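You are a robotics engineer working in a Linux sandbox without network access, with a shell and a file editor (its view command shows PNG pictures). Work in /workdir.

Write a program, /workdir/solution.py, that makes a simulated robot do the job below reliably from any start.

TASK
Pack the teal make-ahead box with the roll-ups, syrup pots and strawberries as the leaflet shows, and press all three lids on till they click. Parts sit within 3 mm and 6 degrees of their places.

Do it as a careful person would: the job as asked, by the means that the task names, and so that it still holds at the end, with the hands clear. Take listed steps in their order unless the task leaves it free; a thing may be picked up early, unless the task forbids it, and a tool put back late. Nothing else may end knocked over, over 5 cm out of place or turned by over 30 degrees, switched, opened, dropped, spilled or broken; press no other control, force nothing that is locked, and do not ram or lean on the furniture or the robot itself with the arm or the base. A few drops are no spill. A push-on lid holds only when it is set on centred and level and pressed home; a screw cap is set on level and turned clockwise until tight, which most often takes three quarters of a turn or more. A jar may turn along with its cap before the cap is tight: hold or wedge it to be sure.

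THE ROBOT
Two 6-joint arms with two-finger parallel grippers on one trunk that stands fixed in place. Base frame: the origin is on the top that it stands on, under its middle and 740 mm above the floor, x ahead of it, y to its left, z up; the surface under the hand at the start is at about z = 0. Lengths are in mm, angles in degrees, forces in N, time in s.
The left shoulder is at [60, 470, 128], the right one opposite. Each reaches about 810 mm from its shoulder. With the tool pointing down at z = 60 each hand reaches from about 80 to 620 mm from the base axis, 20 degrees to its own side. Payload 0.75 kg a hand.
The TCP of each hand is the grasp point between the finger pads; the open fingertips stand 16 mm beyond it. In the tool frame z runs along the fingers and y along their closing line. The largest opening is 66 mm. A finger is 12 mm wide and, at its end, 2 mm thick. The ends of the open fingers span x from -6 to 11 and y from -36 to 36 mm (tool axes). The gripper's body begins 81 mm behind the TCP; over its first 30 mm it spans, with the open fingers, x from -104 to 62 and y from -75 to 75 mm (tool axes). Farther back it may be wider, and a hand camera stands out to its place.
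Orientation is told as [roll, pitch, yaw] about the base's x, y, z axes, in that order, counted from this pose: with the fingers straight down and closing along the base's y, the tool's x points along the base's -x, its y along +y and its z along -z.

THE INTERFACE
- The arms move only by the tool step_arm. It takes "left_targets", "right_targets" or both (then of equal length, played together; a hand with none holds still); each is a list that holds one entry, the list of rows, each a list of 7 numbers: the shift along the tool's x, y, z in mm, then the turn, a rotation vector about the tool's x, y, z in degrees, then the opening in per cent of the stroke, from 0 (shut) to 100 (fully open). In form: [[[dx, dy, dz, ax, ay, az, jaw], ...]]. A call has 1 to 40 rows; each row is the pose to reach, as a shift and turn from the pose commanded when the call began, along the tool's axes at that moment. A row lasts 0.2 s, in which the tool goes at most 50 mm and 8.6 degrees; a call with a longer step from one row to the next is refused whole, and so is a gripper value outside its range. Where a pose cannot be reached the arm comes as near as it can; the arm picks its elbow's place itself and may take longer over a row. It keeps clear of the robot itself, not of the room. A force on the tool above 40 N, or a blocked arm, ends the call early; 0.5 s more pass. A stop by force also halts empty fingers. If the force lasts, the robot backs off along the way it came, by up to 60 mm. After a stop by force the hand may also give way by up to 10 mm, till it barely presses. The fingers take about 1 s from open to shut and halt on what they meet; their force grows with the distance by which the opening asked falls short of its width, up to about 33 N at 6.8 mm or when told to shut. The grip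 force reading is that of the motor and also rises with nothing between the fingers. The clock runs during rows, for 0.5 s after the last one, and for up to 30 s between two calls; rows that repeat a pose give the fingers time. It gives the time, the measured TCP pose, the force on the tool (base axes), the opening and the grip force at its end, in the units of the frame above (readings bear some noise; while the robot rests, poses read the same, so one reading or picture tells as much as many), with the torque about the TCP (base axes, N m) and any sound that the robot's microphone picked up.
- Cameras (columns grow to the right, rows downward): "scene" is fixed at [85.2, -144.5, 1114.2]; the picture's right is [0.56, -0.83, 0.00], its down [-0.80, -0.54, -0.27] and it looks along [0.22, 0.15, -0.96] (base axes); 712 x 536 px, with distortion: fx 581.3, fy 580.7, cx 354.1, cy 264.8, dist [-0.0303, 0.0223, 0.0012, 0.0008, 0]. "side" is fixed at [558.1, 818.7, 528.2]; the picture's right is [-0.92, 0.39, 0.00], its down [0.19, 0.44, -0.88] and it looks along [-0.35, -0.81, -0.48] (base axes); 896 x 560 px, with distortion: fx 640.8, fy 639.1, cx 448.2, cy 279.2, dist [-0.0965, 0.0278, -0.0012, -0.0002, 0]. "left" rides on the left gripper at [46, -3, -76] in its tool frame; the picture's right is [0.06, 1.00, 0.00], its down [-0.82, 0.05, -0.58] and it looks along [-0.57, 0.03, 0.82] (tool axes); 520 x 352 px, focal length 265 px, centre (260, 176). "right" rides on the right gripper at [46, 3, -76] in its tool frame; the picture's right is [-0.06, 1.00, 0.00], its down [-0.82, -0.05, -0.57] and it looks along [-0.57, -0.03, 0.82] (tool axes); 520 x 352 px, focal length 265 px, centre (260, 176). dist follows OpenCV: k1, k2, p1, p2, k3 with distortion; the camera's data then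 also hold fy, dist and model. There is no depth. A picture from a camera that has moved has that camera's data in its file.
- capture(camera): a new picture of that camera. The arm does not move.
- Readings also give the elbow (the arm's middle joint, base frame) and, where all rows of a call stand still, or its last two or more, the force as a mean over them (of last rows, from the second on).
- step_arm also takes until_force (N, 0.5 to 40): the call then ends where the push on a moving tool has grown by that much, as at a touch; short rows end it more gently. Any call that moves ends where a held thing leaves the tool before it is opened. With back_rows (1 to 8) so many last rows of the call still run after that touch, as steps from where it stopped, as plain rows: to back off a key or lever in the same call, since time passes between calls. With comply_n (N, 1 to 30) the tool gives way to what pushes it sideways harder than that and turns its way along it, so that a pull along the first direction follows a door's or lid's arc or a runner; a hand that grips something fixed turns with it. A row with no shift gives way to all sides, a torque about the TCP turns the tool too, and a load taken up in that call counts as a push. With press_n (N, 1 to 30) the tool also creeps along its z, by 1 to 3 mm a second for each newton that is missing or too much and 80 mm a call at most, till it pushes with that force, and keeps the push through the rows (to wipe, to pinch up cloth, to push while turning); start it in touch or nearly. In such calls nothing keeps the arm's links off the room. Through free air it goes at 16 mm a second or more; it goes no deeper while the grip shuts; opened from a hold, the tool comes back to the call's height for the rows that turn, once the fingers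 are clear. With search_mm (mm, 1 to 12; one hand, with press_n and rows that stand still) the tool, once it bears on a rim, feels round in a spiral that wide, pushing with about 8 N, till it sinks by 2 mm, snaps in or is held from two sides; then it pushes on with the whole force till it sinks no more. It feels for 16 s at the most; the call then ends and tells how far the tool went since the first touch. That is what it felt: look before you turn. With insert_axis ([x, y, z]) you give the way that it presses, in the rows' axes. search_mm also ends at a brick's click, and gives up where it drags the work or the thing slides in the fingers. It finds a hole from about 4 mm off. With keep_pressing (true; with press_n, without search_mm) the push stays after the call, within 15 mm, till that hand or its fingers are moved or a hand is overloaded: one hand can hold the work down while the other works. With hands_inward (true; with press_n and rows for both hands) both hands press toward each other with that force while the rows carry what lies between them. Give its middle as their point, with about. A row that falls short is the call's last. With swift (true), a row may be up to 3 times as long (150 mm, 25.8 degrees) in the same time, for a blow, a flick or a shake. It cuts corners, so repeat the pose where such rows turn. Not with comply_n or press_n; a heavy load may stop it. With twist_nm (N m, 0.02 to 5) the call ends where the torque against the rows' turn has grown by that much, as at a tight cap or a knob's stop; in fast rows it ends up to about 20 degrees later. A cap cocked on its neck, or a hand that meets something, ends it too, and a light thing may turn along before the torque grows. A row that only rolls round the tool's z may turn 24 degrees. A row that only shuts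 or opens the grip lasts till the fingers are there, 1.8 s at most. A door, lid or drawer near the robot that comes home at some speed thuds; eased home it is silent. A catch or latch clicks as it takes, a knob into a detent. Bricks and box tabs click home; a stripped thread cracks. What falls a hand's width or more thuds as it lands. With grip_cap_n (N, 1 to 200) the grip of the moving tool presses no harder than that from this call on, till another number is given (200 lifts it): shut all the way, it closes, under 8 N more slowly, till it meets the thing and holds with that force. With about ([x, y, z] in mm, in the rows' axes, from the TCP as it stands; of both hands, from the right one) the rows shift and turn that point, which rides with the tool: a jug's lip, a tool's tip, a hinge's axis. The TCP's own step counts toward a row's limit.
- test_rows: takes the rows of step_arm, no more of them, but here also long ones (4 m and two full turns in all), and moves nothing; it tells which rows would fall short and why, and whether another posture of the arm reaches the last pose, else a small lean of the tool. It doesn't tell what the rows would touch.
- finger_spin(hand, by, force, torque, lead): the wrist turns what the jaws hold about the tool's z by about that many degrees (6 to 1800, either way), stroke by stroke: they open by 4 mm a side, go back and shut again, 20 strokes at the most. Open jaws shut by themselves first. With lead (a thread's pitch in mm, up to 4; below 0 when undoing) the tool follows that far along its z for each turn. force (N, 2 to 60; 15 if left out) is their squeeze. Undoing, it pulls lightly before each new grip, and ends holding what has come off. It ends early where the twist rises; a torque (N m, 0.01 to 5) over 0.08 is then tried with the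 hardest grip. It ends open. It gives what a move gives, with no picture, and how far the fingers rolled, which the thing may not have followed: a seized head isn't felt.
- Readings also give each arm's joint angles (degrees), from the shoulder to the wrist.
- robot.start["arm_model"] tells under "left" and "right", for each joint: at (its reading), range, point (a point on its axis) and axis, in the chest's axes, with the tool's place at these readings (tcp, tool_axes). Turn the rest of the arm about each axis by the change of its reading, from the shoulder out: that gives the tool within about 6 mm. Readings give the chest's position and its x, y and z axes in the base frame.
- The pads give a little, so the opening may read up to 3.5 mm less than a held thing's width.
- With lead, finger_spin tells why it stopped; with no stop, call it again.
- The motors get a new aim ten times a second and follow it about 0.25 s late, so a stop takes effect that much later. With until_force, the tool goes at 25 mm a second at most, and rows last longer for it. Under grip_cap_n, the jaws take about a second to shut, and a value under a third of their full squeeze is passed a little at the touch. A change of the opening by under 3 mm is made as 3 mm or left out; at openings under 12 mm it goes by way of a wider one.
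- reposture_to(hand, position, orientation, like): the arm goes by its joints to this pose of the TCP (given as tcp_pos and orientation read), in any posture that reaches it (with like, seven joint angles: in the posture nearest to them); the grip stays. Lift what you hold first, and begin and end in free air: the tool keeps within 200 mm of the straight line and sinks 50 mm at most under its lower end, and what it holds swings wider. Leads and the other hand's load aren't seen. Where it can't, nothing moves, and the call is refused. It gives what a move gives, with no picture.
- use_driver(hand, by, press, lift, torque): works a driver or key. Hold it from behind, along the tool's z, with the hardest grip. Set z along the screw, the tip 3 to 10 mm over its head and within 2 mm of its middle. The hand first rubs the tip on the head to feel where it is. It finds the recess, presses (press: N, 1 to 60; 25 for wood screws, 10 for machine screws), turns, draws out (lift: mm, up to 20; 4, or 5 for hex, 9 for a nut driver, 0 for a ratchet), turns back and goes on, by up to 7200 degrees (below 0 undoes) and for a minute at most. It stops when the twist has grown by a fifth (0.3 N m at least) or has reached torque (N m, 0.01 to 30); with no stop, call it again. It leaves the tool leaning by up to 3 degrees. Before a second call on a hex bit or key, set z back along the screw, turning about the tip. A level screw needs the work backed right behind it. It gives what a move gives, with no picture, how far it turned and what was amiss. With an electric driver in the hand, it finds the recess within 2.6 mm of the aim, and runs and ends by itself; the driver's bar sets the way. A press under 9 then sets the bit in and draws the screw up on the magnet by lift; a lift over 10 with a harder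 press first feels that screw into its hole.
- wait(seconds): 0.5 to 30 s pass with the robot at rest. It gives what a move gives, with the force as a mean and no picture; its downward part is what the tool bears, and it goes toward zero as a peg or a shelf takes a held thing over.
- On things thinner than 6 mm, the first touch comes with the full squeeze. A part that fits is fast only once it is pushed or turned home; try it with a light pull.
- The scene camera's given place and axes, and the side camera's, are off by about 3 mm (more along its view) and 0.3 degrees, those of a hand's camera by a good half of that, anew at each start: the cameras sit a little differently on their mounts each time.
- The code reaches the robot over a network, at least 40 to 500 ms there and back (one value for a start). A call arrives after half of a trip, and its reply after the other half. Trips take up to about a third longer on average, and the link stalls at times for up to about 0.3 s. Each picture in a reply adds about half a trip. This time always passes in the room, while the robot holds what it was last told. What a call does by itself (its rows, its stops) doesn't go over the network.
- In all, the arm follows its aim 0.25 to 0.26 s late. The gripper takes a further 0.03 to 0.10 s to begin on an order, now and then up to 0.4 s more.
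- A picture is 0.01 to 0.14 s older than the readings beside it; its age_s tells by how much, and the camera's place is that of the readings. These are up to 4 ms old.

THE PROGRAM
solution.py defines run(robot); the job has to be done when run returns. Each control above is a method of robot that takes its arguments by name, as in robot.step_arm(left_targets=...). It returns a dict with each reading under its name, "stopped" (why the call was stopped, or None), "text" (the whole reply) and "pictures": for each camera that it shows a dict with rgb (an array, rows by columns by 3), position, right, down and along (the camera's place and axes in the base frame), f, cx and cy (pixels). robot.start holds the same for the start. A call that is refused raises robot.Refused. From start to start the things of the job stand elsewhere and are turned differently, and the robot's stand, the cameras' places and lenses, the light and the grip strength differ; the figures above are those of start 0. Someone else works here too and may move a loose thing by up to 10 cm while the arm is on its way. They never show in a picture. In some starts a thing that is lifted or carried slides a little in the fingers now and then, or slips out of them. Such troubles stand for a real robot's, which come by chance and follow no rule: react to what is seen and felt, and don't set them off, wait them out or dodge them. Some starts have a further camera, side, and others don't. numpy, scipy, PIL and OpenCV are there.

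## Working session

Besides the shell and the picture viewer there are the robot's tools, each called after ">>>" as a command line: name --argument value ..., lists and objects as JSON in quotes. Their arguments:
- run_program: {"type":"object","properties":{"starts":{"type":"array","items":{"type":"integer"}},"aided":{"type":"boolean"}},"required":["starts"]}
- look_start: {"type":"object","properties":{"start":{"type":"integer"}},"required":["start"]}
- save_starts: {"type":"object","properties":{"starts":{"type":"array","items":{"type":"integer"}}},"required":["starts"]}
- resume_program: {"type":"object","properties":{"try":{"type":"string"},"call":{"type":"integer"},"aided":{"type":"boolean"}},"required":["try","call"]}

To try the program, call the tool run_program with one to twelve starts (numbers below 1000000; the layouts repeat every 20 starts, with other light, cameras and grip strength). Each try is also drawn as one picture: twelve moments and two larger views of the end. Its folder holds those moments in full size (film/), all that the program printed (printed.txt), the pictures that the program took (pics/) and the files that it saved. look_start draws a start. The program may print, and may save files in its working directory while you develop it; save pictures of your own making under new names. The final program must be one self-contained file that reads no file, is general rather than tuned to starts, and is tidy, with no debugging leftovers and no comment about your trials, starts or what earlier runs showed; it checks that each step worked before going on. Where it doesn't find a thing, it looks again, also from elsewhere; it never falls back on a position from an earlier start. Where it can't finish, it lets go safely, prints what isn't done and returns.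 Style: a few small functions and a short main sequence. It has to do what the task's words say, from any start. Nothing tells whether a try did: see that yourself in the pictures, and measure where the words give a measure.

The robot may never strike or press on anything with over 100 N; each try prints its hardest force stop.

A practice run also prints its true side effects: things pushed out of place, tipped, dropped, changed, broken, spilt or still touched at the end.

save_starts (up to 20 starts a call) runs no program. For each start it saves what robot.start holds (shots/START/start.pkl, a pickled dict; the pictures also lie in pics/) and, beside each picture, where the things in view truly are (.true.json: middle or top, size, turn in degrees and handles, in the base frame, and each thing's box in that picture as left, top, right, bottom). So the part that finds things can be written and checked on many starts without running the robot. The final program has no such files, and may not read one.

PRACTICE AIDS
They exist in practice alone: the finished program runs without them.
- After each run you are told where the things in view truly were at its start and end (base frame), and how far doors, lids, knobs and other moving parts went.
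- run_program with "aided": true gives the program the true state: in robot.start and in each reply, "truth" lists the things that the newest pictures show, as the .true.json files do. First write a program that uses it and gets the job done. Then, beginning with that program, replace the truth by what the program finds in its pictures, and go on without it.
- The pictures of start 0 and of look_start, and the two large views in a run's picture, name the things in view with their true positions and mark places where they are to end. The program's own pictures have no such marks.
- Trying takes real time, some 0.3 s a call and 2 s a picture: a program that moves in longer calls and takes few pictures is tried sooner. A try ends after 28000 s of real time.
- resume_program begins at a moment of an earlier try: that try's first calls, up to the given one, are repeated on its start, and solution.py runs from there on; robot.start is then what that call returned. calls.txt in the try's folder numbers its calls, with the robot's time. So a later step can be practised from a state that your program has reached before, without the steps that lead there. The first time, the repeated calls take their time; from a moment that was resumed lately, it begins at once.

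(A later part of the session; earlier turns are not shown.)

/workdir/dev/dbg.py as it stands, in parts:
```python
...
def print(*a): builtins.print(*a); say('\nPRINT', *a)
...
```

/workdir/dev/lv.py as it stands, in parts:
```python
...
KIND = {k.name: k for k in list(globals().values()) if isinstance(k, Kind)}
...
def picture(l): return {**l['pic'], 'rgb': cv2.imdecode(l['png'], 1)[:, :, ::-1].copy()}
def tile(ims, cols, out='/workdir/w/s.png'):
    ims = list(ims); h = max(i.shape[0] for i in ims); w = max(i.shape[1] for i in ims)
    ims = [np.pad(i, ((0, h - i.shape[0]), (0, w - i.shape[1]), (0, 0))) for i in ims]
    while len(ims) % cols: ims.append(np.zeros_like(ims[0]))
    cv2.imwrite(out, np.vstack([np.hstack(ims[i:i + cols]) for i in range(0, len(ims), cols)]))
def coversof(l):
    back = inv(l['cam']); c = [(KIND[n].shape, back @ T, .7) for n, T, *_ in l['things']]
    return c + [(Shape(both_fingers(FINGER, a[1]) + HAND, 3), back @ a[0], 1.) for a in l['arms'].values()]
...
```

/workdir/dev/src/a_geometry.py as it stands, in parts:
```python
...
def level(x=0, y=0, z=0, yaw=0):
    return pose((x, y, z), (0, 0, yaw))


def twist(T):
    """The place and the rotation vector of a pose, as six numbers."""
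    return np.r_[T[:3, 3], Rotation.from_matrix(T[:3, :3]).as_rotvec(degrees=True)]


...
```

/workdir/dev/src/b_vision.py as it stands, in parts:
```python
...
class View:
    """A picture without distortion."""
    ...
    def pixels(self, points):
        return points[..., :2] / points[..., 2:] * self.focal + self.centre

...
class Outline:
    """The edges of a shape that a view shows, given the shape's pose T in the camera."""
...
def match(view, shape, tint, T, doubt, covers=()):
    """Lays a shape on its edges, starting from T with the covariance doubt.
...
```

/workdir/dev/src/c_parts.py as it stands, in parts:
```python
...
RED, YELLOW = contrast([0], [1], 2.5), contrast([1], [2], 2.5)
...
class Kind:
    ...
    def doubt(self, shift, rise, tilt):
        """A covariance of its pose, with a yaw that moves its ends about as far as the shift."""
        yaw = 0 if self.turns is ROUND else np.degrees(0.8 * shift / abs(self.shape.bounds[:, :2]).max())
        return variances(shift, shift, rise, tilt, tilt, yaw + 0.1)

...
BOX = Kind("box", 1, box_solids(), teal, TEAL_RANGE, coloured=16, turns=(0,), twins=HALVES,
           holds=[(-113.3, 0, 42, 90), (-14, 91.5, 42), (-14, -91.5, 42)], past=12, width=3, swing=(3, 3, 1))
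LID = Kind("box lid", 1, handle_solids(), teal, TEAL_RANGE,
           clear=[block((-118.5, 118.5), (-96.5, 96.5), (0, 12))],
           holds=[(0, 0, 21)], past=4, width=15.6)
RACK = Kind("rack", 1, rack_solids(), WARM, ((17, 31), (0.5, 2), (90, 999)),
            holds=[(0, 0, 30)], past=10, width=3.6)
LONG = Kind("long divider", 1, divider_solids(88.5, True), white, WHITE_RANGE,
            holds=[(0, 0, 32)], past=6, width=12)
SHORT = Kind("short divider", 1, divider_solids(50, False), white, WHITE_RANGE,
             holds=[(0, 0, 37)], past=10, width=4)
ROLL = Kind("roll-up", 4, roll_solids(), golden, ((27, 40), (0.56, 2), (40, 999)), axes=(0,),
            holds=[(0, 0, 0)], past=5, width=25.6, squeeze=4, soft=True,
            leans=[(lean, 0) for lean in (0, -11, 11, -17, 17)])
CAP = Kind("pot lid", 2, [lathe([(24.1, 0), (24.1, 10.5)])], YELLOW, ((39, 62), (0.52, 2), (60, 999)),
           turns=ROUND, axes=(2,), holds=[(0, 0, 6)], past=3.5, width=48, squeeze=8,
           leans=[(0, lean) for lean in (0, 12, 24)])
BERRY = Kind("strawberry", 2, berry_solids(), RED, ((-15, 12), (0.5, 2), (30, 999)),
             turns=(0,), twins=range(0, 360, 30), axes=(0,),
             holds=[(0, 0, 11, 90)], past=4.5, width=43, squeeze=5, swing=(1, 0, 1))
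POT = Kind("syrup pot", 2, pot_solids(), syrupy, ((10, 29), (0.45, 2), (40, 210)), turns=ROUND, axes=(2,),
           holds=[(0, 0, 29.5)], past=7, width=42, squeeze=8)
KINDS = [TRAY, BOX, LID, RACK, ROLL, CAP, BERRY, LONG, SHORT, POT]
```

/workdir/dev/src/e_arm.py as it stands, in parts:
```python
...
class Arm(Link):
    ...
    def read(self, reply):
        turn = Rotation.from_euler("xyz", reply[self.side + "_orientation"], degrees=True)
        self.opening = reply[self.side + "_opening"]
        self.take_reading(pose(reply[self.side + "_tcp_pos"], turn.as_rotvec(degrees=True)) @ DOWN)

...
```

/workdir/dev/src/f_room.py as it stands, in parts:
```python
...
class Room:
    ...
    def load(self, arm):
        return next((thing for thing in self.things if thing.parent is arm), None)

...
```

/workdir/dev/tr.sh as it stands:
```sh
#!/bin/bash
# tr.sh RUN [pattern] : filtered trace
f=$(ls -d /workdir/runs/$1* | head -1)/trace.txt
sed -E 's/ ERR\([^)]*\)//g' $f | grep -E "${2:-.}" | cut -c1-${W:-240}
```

```bash
cd /workdir && ls; ls -d runs/* 2>/dev/null | tail -8; ls tries 2>/dev/null | tail; cat dev/sum.py; cat dev/seg.sh; cat dev/lv.py; cat dev/ed.py
```

```text
dev
pics
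runs
shots
solution.py
start0
w
runs/015_start40
runs/016_start40
runs/017_start40
runs/018_start40
runs/019_start11
runs/019_start13
runs/019_start17
runs/019_start2
"""sum.py RUNPREFIX: short account of each try"""
import sys, glob, re
for d in sorted(glob.glob(f'/workdir/runs/{sys.argv[1]}*')):
    try: L=open(d+'/trace.txt').read().split('\n')
    except Exception: continue
    print('==',d.split('/')[-1], [l for l in L if l.startswith('  #')][-1].split()[:2]); seat=''; call=''; step=''
    for l in L:
        if l.startswith('-- fill'): seat=l[8:]
        elif l.startswith('-- '): step=l[3:].split()[0]
        if l.startswith('  #'): call=l.split()[0]
        if l.startswith('PRINT') and 'is packed' not in l: print('  ',call,seat,'/',step,':',l[6:130])
        if l.startswith('CHECK') and 'False' in l and 'tries 0' not in l: print('  ',call,l[6:170])
        if 'heard' in l and 'snap' not in l: print('  ',call,seat,l[l.index('heard'):][:60])
        m=re.search(r'F\[([^]]*)\]',l)
        if m and 'press_n' not in l and step!='press':
            F=[float(x) for x in m.group(1).split(',')]
            if sum(f*f for f in F)**.5>14: print('  ',call,seat,'/',step,'F',F)
#!/bin/bash
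# seg.sh RUN from to : trace lines between two calls, without the things out of focus
W=2000 /workdir/dev/tr.sh $1 | awk -v a=$2 -v b=$3 '{if(match($0,/#[0-9]+/)) n=substr($0,RSTART+1,RLENGTH-1)+0} n>=a&&n<=b' | python3 -c "
import sys,re
for l in sys.stdin:
    l=l.rstrip()
    if l.startswith('LOOK'):
        h,t=l.split('s:',1); l=h.rsplit(' ',1)[0]+':'+';'.join(p for p in t.split(';') if ('<' in p and (' NO ' not in p or p.count('/')>2 or p is t.split(';')[-1])) or 'SOUGHT' in p or ' d[' in p)
    l=re.sub(r\"\{'until_force': 15\}|; the commanded.*|\s+$\",'',l); print(re.sub(r' +',' ',l)[:${W:-220}])"
"""lv.py RUN n,n,n cols scale [raw] [crop=x,y,w,h]  : overlays of logged looks (turned upright)"""
import sys, pickle, glob
import numpy as np, cv2
np.set_printoptions(precision=2, suppress=True, linewidth=220)
for f in sorted(glob.glob('/workdir/dev/src/*.py')): exec(compile(open(f).read(), f, 'exec'))
KIND = {k.name: k for k in list(globals().values()) if isinstance(k, Kind)}
def loadlog(run): return pickle.load(open(glob.glob(f'/workdir/runs/{run}*/log.pkl')[0], 'rb'))
def looks(run): return {l['n']: l for l in loadlog(run) if l['kind'] == 'look'}
def picture(l): return {**l['pic'], 'rgb': cv2.imdecode(l['png'], 1)[:, :, ::-1].copy()}
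def tile(ims, cols, out='/workdir/w/s.png'):
    ims = list(ims); h = max(i.shape[0] for i in ims); w = max(i.shape[1] for i in ims)
    ims = [np.pad(i, ((0, h - i.shape[0]), (0, w - i.shape[1]), (0, 0))) for i in ims]
    while len(ims) % cols: ims.append(np.zeros_like(ims[0]))
    cv2.imwrite(out, np.vstack([np.hstack(ims[i:i + cols]) for i in range(0, len(ims), cols)]))
def coversof(l):
    back = inv(l['cam']); c = [(KIND[n].shape, back @ T, .7) for n, T, *_ in l['things']]
    return c + [(Shape(both_fingers(FINGER, a[1]) + HAND, 3), back @ a[0], 1.) for a in l['arms'].values()]
def overlay(l, scale=1.5, raw=False, gamma=.8, crop=None):
    v = View(picture(l)); src = picture(l)['rgb'] if l['name'] != 'scene' else v.image
    im = cv2.resize((255 * np.clip(src / 255, 0, 1) ** gamma).astype(np.uint8)[:, :, ::-1], None, fx=scale, fy=scale, interpolation=cv2.INTER_CUBIC)
    if not raw:
        cov = coversof(l); oks = [t[3] for t in l['things']] + ['f', 'f']
        for k, (sh, T, _) in enumerate(cov):
            o = Outline(v, sh, T, cov[:k] + cov[k + 1:]); col = {True: (0, 255, 0), False: (0, 0, 255), None: (255, 128, 0), 'f': (255, 0, 255)}[oks[k] if oks[k] in (None, 'f') else bool(oks[k])]
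            for p in o.pixels: cv2.circle(im, tuple(np.round(((p + .5) * scale - .5) * 4).astype(int)), 3, col, -1, shift=2)
    if l['name'] != 'scene': im = im[::-1, ::-1].copy()
    if crop: x, y, w, h = (int(c * scale) for c in crop); im = im[y:y + h, x:x + w].copy()
    cv2.putText(im, f"{l['n']} {l['name']}", (5, 20), 0, .7, (0, 255, 255), 2)
    return im
if __name__ == '__main__':
    L = looks(sys.argv[1]); ns = [n for part in sys.argv[2].split(',') for n in range(int(part.split('-')[0]), int(part.split('-')[-1]) + 1)]
    crop = [list(map(int, a[5:].split(','))) for a in sys.argv if a.startswith('crop=')]; g = [float(a[2:]) for a in sys.argv if a.startswith('g=')]
    tile([overlay(L[n], float(sys.argv[4]), 'raw' in sys.argv, g[0] if g else .8, crop[0] if crop else None) for n in ns if n in L], int(sys.argv[3]))
def sub(f,a,b,n=1):
    import glob
    p=glob.glob('/workdir/dev/src/'+f+'*')[0] if not f.endswith('dbg.py') else '/workdir/dev/dbg.py'
    s=open(p).read(); assert s.count(a)>=1,(f,a[:80]); assert n==0 or s.count(a)==1,('many',f,a[:80]); open(p,'w').write(s.replace(a,b))
def cut(f,a,b,new):
    """replace from the text a up to (not including) the text b"""
    import glob
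    p=glob.glob('/workdir/dev/src/'+f+'*')[0]; s=open(p).read(); i=s.index(a); j=s.index(b,i) if b else len(s); open(p,'w').write(s[:i]+new+s[j:])
```

View /workdir/start0/pics/000_scene.png

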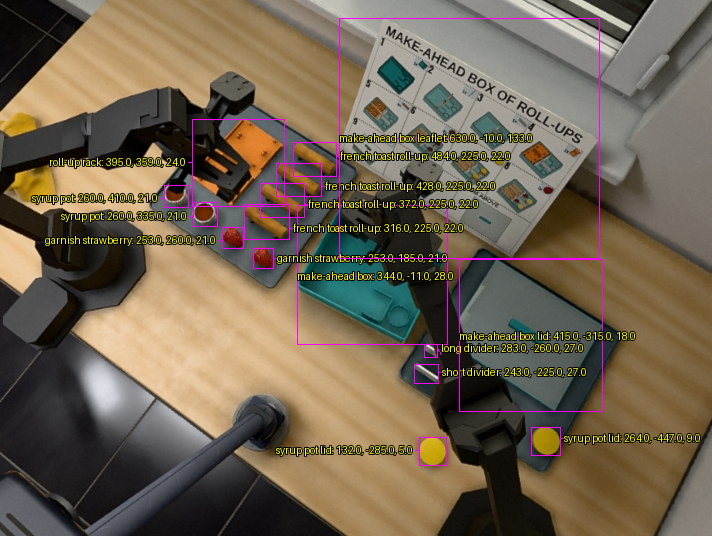

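```bash
cd /workdir && dev/tr.sh 019_start17 'LOOK 1(39|4[0-5]) ' | cut -c1-300; python3 dev/lv.py 019_start17 141,142 2 1.6
```

```text
LOOK 139 #368 right 0.7s: box <0.96/0.88/3 0.96/0.87/2>; roll-up NO <0.44/0.44/0>; syrup pot <0.98/0.91/1 0.98/0.91/0 0.98/0.91/0>
LOOK 140 #369 left 0.6s: box <0.96/0.88/1 0.96/0.89/0>; roll-up NO <0.51/0.51/1>; syrup pot <0.93/0.84/0 0.94/0.84/0 0.95/0.85/0>
LOOK 141 #372 right 0.1s: pot lid NO <0.37/0.37/1 0.36/0.36/0 0.38/0.38/0>
LOOK 142 #374 right 0.2s: SOUGHT pot lid MISSING
LOOK 143 #377 scene 0.2s: SOUGHT pot lid (102.1 -335.9 0.0 | -0.0 tilt 0.0)
LOOK 144 #380 right 0.1s: pot lid NO <0.46/0.46/1 0.46/0.46/0 0.48/0.48/0>
LOOK 145 #382 right 0.2s: SOUGHT pot lid MISSING
```

View /workdir/w/s.png

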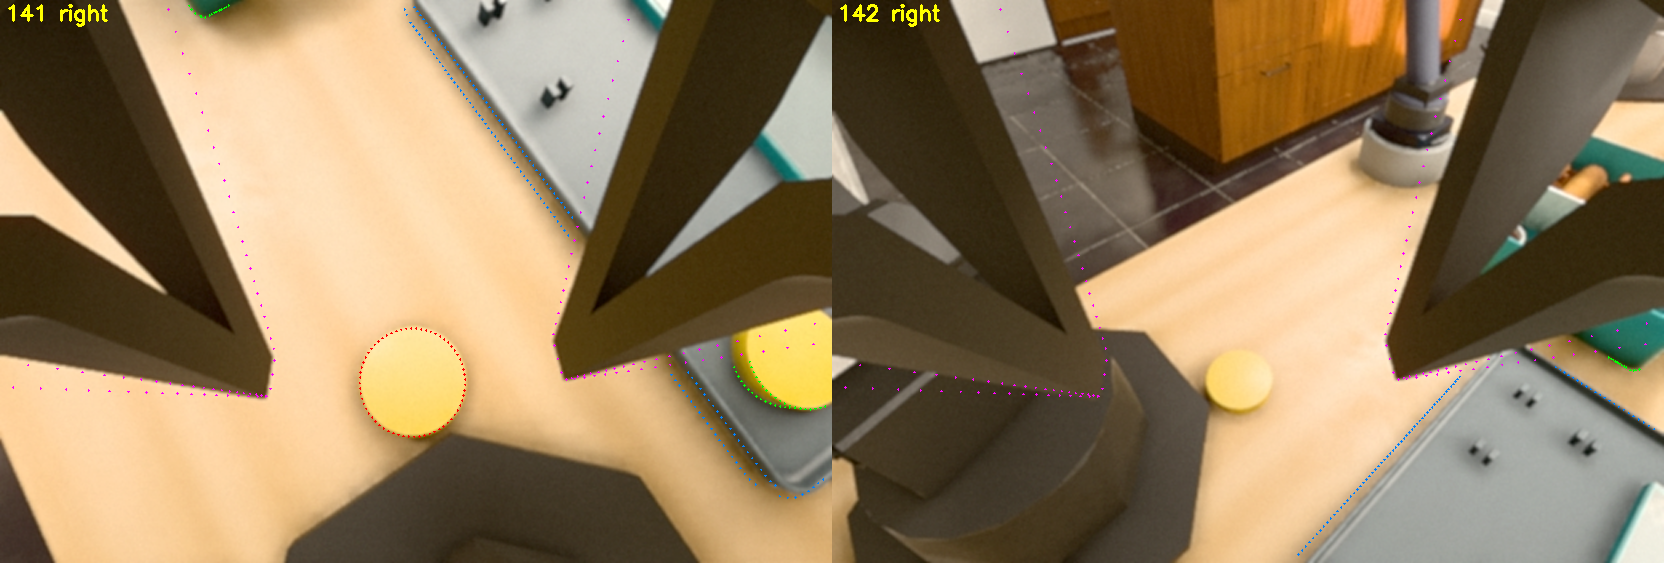

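```bash
cd /workdir && cat dev/rolltint.py; ls runs; du -sh runs; df -h /workdir | tail -1; ls dev
```

```text
import sys; sys.argv=['x']; exec(open('/workdir/dev/lv.py').read().split("if __name__")[0])
cases=pickle.load(open('/workdir/w/rolls.pkl','rb'))[::3]
def mk(f):
    def t(c):
        r,g,b=np.moveaxis(c,-1,0); return np.clip(np.minimum(WARM(c),f((g-b)/(abs(r-b)+3),b/(r+5),r)),-0.3,2)
    return t
T={'old':golden,'lin':mk(lambda h,s,r:7.5*(h+.3*s-.45)),'lin.6':mk(lambda h,s,r:6*(h+.6*s-.45)),'sqrt':mk(lambda h,s,r:6*(h+.4*np.sqrt(abs(s))-.52)),
 'sqrt2':mk(lambda h,s,r:5*(h+.7*np.sqrt(np.minimum(abs(s),.2))-.58)), 'sq3':mk(lambda h,s,r:np.minimum(8*(h-.36),4*np.sqrt(abs(s))-.3))}
pre=[]
for run,n,k,P,l in cases:
    cov=coversof(l); pre.append((View(picture(l)),cov[:k]+cov[k+1:],inv(l['cam'])@P))
for name,t in T.items():
    R=[]
    for v,cov,P in pre:
        a=match(v,ROLL.shape,t,P,ROLL.doubt(1.3,.9,.8),cov)
        if not a: continue
        b=match(v,ROLL.shape,t,P,ROLL.doubt(1.3,.9,.8)+ROLL.doubt(5,4,5),cov) or a
        c=match(v,ROLL.shape,t,P@level(0,19,0),ROLL.doubt(1.3,.9,.8),cov)
        R.append((a.share,b.share,b.score-a.score,norm(twist(inv(P)@b.pose)[:3]),norm(twist(inv(P)@a.pose)[:3]),c.share if c else 0))
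    R=np.array(R); bad=(R[:,3]>4)
    print(name,len(R),'share',np.percentile(R[:,0],[5,25,50,75]),'err',np.percentile(R[:,4],[50,90]),'false',[(bad&(R[:,1]>.62)&(R[:,2]>m)).sum() for m in (0,.08,.15)],'wrongplace',np.percentile(R[:,5],[50,90,99]))
002_start7
003_start7
004_start7
005_start12
006_start12
007_start13
008_start13
009_start13
010_start13
011_start0
011_start1
012_start0
013_start11
014_start22
014_start23
014_start24
014_start25
014_start26
014_start27
014_start28
014_start29
014_start30
015_start40
016_start40
017_start40
018_start40
019_start11
019_start13
019_start17
019_start2
1.3G	runs
/dev/vda        252G  3.0G   79G   4% /
b1.py
c1.py
c2.py
cap.py
dbg.py
ed.py
er.py
ex1.py
ex2.py
ex3.py
ex4.py
exlib.py
f1.py
fit.py
k1.py
k2.py
k3.py
k4.py
kin_test.py
lv.py
old
p1.py
p2.py
p3.py
p4.py
plot.py
q1.py
q2.py
q3.py
q4.py
q5.py
q6.py
r1.py
r2.py
r3.py
r4.py
reachmap.py
replay.py
rolldata.py
rolltint.py
s1.py
s2.py
s3.py
seg.sh
sheet.py
src
sum.py
survey.py
t1.py
t10.py
t11.py
t12.py
t13.py
t14.py
t15.py
t2.py
t3.py
t4.py
t5.py
t6.py
t7.py
t8.py
t9.py
tool.py
tr.sh
v0.py
x1.py
x2.py
```

```bash
cd /workdir && cat > dev/cases.py <<'E'
"""cases.py RUNGLOB... : collects (look, thing) pairs whose believed pose is true -> w/cases.pkl"""
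import sys; args=sys.argv[1:]; sys.argv=['x']; exec(open('/workdir/dev/lv.py').read().split("if __name__")[0])
NAMES = {'make-ahead box': BOX, 'long divider': LONG, 'short divider': SHORT, 'roll-up rack': RACK, 'french toast roll-up': ROLL,
         'syrup pot': POT, 'syrup pot lid': CAP, 'garnish strawberry': BERRY, 'make-ahead box lid': LID}
def true_pose(t):
    k = NAMES[t['name']]
    return level(t['centre'][0], t['centre'][1], t['centre'][2] - (k.top + k.bottom) / 2, t['yaw'])
out={k.name:[] for k in KINDS}
for pat in args:
  for f in sorted(glob.glob(f'/workdir/runs/{pat}*/log.pkl')):
    run=f.split('/')[-2]
    try: L=[l for l in pickle.load(open(f,'rb')) if l['kind']=='look' and l['name']!='scene']
    except Exception as e: print(run,e); continue
    for l in L:
        if not l.get('truth'): continue
        for k,(name,P,held,ok) in enumerate(l['things']):
            if name not in KIND or ok is None: continue
            c=[true_pose(t) for t in l['truth'] if NAMES.get(t['name']) is KIND[name]]
            if c and min(norm(T[:3,3]-P[:3,3]) for T in c)<4.5: out[name].append((run,l['n'],k,P,{a:b for a,b in l.items() if a!='truth'}))
print({k:len(v) for k,v in out.items()}); pickle.dump(out,open('/workdir/w/cases.pkl','wb'))
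E
python3 dev/cases.py 013 014 015 016 017 018 019; ls -la w/cases.pkl
```

```text
{'tray': 0, 'box': 497, 'box lid': 35, 'rack': 307, 'roll-up': 901, 'pot lid': 259, 'strawberry': 228, 'long divider': 344, 'short divider': 325, 'syrup pot': 217}
-rw-r--r-- 1 agent agent 146483473 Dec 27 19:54 w/cases.pkl
```

```bash
cd /workdir && cat > dev/tints.py <<'E'
import sys; args=sys.argv[1:]; sys.argv=['x']; exec(open('/workdir/dev/lv.py').read().split("if __name__")[0])
CASES=pickle.load(open('/workdir/w/cases.pkl','rb'))
def prep(kind,n=150):
    cs=CASES[kind.name]; cs=cs[::max(1,len(cs)//n)]; pre=[]
    for run,m,k,P,l in cs:
        cov=coversof(l); pre.append((run,m,View(picture(l)),cov[:k]+cov[k+1:],inv(l['cam']),P))
    return pre
def test(kind,tints,pre,far=30,worst=6):
    for name,t in tints.items():
        R=[];ids=[]
        for i,(run,m,v,cov,back,P) in enumerate(pre):
            a=match(v,kind.shape,t,back@P,kind.doubt(1.3,.9,.8),cov)
            if not a: continue
            w=level(far*np.cos(i*2.4),far*np.sin(i*2.4))@P
            c=match(v,kind.shape,t,back@w,kind.doubt(5,.9,.8),cov)
            R.append((a.share,a.score,norm(twist(inv(back@P)@a.pose)[:3]),c.share if c else 0,c.score if c else 0)); ids.append((run,m))
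        R=np.array(R)
        print(f'{kind.name:14s}{name:8s}',len(R),'share',np.percentile(R[:,0],[1,5,10,25,50]),'score',np.percentile(R[:,1],[1,5,10,50]),'err',np.percentile(R[:,2],[50,90]),'wrong',np.percentile(R[:,3],[50,90,99]),np.percentile(R[:,4],[50,90,99]))
        if worst: print('     worst',[(ids[i][0][:3]+ids[i][0][9:],ids[i][1],round(R[i,0],2)) for i in np.argsort(R[:,0])[:worst]])
if __name__=='__main__':
    for kind in KINDS[1:]: test(kind,{'now':kind.tint},prep(kind))
E
time python3 dev/tints.py
```

```text
box           now      165 share [0.39 0.55 0.68 0.81 0.9 ] score [0.49 0.62 0.71 0.83] err [0.53 1.32] wrong [0.39 0.76 1.  ] [0.33 0.58 0.99]
     worst [('01911', 150, np.float64(0.28)), ('01917', 71, np.float64(0.29)), ('01911', 130, np.float64(0.44)), ('01913', 70, np.float64(0.5)), ('01911', 140, np.float64(0.52)), ('01917', 29, np.float64(0.52))]
box lid       now      35 share [0.67 0.78 0.84 0.86 0.91] score [0.67 0.78 0.84 0.91] err [0.52 0.79] wrong [0.01 0.43 0.54] [0.01 0.43 0.54]
     worst [('01917', 80, np.float64(0.67)), ('01917', 116, np.float64(0.67)), ('01911', 105, np.float64(0.82)), ('01911', 98, np.float64(0.84)), ('01911', 122, np.float64(0.84)), ('0192', 2, np.float64(0.85))]
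rack          now      153 share [0.4  0.51 0.57 0.71 0.8 ] score [0.4  0.44 0.53 0.72] err [0.36 0.75] wrong [0.21 0.58 0.94] [0.24 0.45 0.71]
     worst [('01917', 134, np.float64(0.15)), ('01913', 126, np.float64(0.37)), ('01913', 227, np.float64(0.42)), ('01913', 217, np.float64(0.46)), ('01913', 237, np.float64(0.47)), ('01913', 257, np.float64(0.49))]
roll-up       now      150 share [0.3  0.39 0.52 0.63 0.75] score [0.3  0.39 0.52 0.75] err [0.33 0.86] wrong [0.09 0.49 0.81] [0.1  0.49 0.79]
     worst [('01913', 74, np.float64(0.3)), ('01913', 184, np.float64(0.3)), ('01913', 204, np.float64(0.3)), ('01913', 224, np.float64(0.33)), ('01913', 196, np.float64(0.34)), ('01913', 244, np.float64(0.36))]
pot lid       now      258 share [0.06 0.42 0.55 0.71 0.87] score [0.07 0.42 0.55 0.85] err [0.27 0.62] wrong [0.04 0.1  0.23] [0.05 0.12 0.22]
     worst [('01913', 235, np.float64(0.03)), ('01913', 245, np.float64(0.05)), ('01913', 215, np.float64(0.05)), ('01913', 255, np.float64(0.07)), ('01913', 195, np.float64(0.08)), ('01913', 225, np.float64(0.11))]
strawberry    now      227 share [0.4  0.56 0.63 0.81 0.89] score [0.4  0.56 0.63 0.89] err [0.32 0.61] wrong [0.06 0.14 0.3 ] [0.06 0.14 0.3 ]
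     worst [('01917', 55, np.float64(0.36)), ('01917', 8, np.float64(0.37)), ('01913', 9, np.float64(0.4)), ('01911', 17, np.float64(0.41)), ('01917', 8, np.float64(0.45)), ('01917', 45, np.float64(0.47))]
long divider  now      172 share [0.58 0.65 0.71 0.78 0.86] score [0.53 0.6  0.66 0.83] err [0.36 0.89] wrong [0.36 0.72 1.  ] [0.33 0.65 0.98]
     worst [('01911', 4, np.float64(0.07)), ('01913', 116, np.float64(0.57)), ('01911', 34, np.float64(0.58)), ('01913', 172, np.float64(0.6)), ('01917', 124, np.float64(0.62)), ('01911', 58, np.float64(0.62))]
short divider now      163 share [0.67 0.73 0.84 0.92 0.96] score [0.67 0.73 0.77 0.9 ] err [0.21 0.52] wrong [0.23 0.71 0.91] [0.22 0.69 0.88]
     worst [('01913', 178, np.float64(0.6)), ('01913', 130, np.float64(0.67)), ('01913', 154, np.float64(0.68)), ('0192', 190, np.float64(0.7)), ('01917', 138, np.float64(0.71)), ('01913', 191, np.float64(0.72))]
syrup pot     now      217 share [0.01 0.03 0.05 0.12 0.56] score [0.07 0.11 0.14 0.46] err [0.25 0.55] wrong [0.05 0.19 0.39] [0.11 0.2  0.38]
     worst [('01917', 76, np.float64(0.0)), ('01911', 123, np.float64(0.01)), ('01917', 74, np.float64(0.01)), ('01911', 107, np.float64(0.01)), ('01911', 113, np.float64(0.01)), ('01911', 149, np.float64(0.02))]
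real	2m21.813s
user	3m14.395s
sys	0m0.803s
```

```bash
cd /workdir && cat > dev/tint2.py <<'E'
exec(open('/workdir/dev/tints.py').read().split("if __name__=='__main__'")[0])
def hue(c):
    r,g,b=np.moveaxis(c,-1,0); return (g-b)/(abs(r-b)+3), b/(r+5)
def y1(c):
    h,s=hue(c); return np.clip(np.minimum(YELLOW(c)*1.5,5*(h-.55)),-.3,2)
def y2(c):
    r,g,b=np.moveaxis(c,-1,0); return np.clip(4*(2*g-r-b)/(g+20),-.1,1.5)
def y3(c):
    r,g,b=np.moveaxis(c,-1,0); return np.clip(3*(2.5*g-1.5*r-b)/(g+20),-.1,1.5)
def y4(c):
    r,g,b=np.moveaxis(c,-1,0); return np.clip(np.minimum(4*(2*g-r-b)/(g+20),4*(r-b)/(g+20)),-.1,2.5)
pre=prep(CAP,300)
pre=[p for p in pre if not (p[0]=='019_start13' and p[1]>190)]
test(CAP,{'now':YELLOW,'y1':y1,'y2':y2,'y3':y3,'y4':y4},pre)
E
time python3 dev/tint2.py | sed 's/np.float64//g'
```

```text
pot lid       now      175 share [0.39 0.43 0.54 0.83 0.91] score [0.39 0.43 0.55 0.88] err [0.3  0.75] wrong [0.03 0.08 0.26] [0.04 0.11 0.25]
     worst [('01913', 185, (0.12)), ('01917', 141, (0.37)), ('01917', 156, (0.39)), ('01917', 150, (0.39)), ('01917', 162, (0.41)), ('01917', 147, (0.41))]
pot lid       y1       175 share [0.65 0.81 0.83 0.89 0.93] score [0.62 0.8  0.83 0.92] err [0.33 0.75] wrong [0.03 0.1  0.36] [0.04 0.11 0.3 ]
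     worst [('01917', 116, (0.56)), ('01917', 80, (0.6)), ('01917', 116, (0.66)), ('01917', 80, (0.73)), ('01913', 181, (0.74)), ('01917', 38, (0.78))]
pot lid       y2       175 share [0.28 0.33 0.39 0.56 0.89] score [0.32 0.38 0.43 0.87] err [0.32 0.74] wrong [0.03 0.14 0.43] [0.04 0.15 0.36]
     worst [('01913', 154, (0.23)), ('01913', 153, (0.27)), ('01913', 151, (0.28)), ('01913', 172, (0.3)), ('01913', 149, (0.3)), ('01913', 155, (0.31))]
pot lid       y3       175 share [0.09 0.21 0.28 0.48 0.86] score [0.15 0.26 0.33 0.85] err [0.33 0.78] wrong [0.03 0.15 0.31] [0.04 0.15 0.31]
     worst [('01913', 172, (0.05)), ('01913', 167, (0.09)), ('01913', 154, (0.1)), ('01913', 160, (0.13)), ('01913', 149, (0.15)), ('01913', 155, (0.16))]
pot lid       y4       175 share [0.67 0.81 0.86 0.9  0.94] score [0.68 0.79 0.83 0.92] err [0.32 0.77] wrong [0.03 0.09 0.4 ] [0.04 0.11 0.33]
     worst [('01917', 116, (0.59)), ('01917', 80, (0.62)), ('01913', 151, (0.69)), ('01913', 153, (0.72)), ('01913', 181, (0.75)), ('01913', 155, (0.75))]
real	0m47.124s
user	0m45.578s
sys	0m0.651s
```

```bash
cd /workdir && cat > dev/tint3.py <<'E'
exec(open('/workdir/dev/tints.py').read().split("if __name__=='__main__'")[0])
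kind=KIND[args[0]]; lo,hi=float(args[1]),float(args[2]); ims=[]
cs=CASES[kind.name]
for run,m,k,P,l in cs:
    cov=coversof(l); v=View(picture(l)); T=inv(l['cam'])@P; cov=cov[:k]+cov[k+1:]
    a=match(v,kind.shape,kind.tint,T,kind.doubt(1.3,.9,.8),cov)
    if a and lo<=a.share<hi:
        o=Outline(v,kind.shape,a.pose,cov); c=o.pixels.mean(0); r=max(25,np.ptp(o.pixels,axis=0).max()*.7); s=100/r
        im=cv2.warpAffine(picture(l)['rgb'][:,:,::-1].copy(),np.array([[-s,0,100+s*c[0]],[0,-s,100+s*c[1]]]),(200,200),flags=cv2.INTER_CUBIC)
        for p in o.pixels[::2]: cv2.circle(im,tuple(np.rint(100-s*(p-c)).astype(int)),0,(0,255,0),-1)
        cv2.putText(im,f'{run[9:]} {m} {a.share:.2f} {norm(T[:3,3]):.0f}',(2,12),0,.42,(255,0,255),1); ims.append(im)
print(len(ims)); tile(ims[::max(1,len(ims)//24)][:24],8)
E
python3 dev/tint3.py 'syrup pot' 0 0.55
```

```text
108
```

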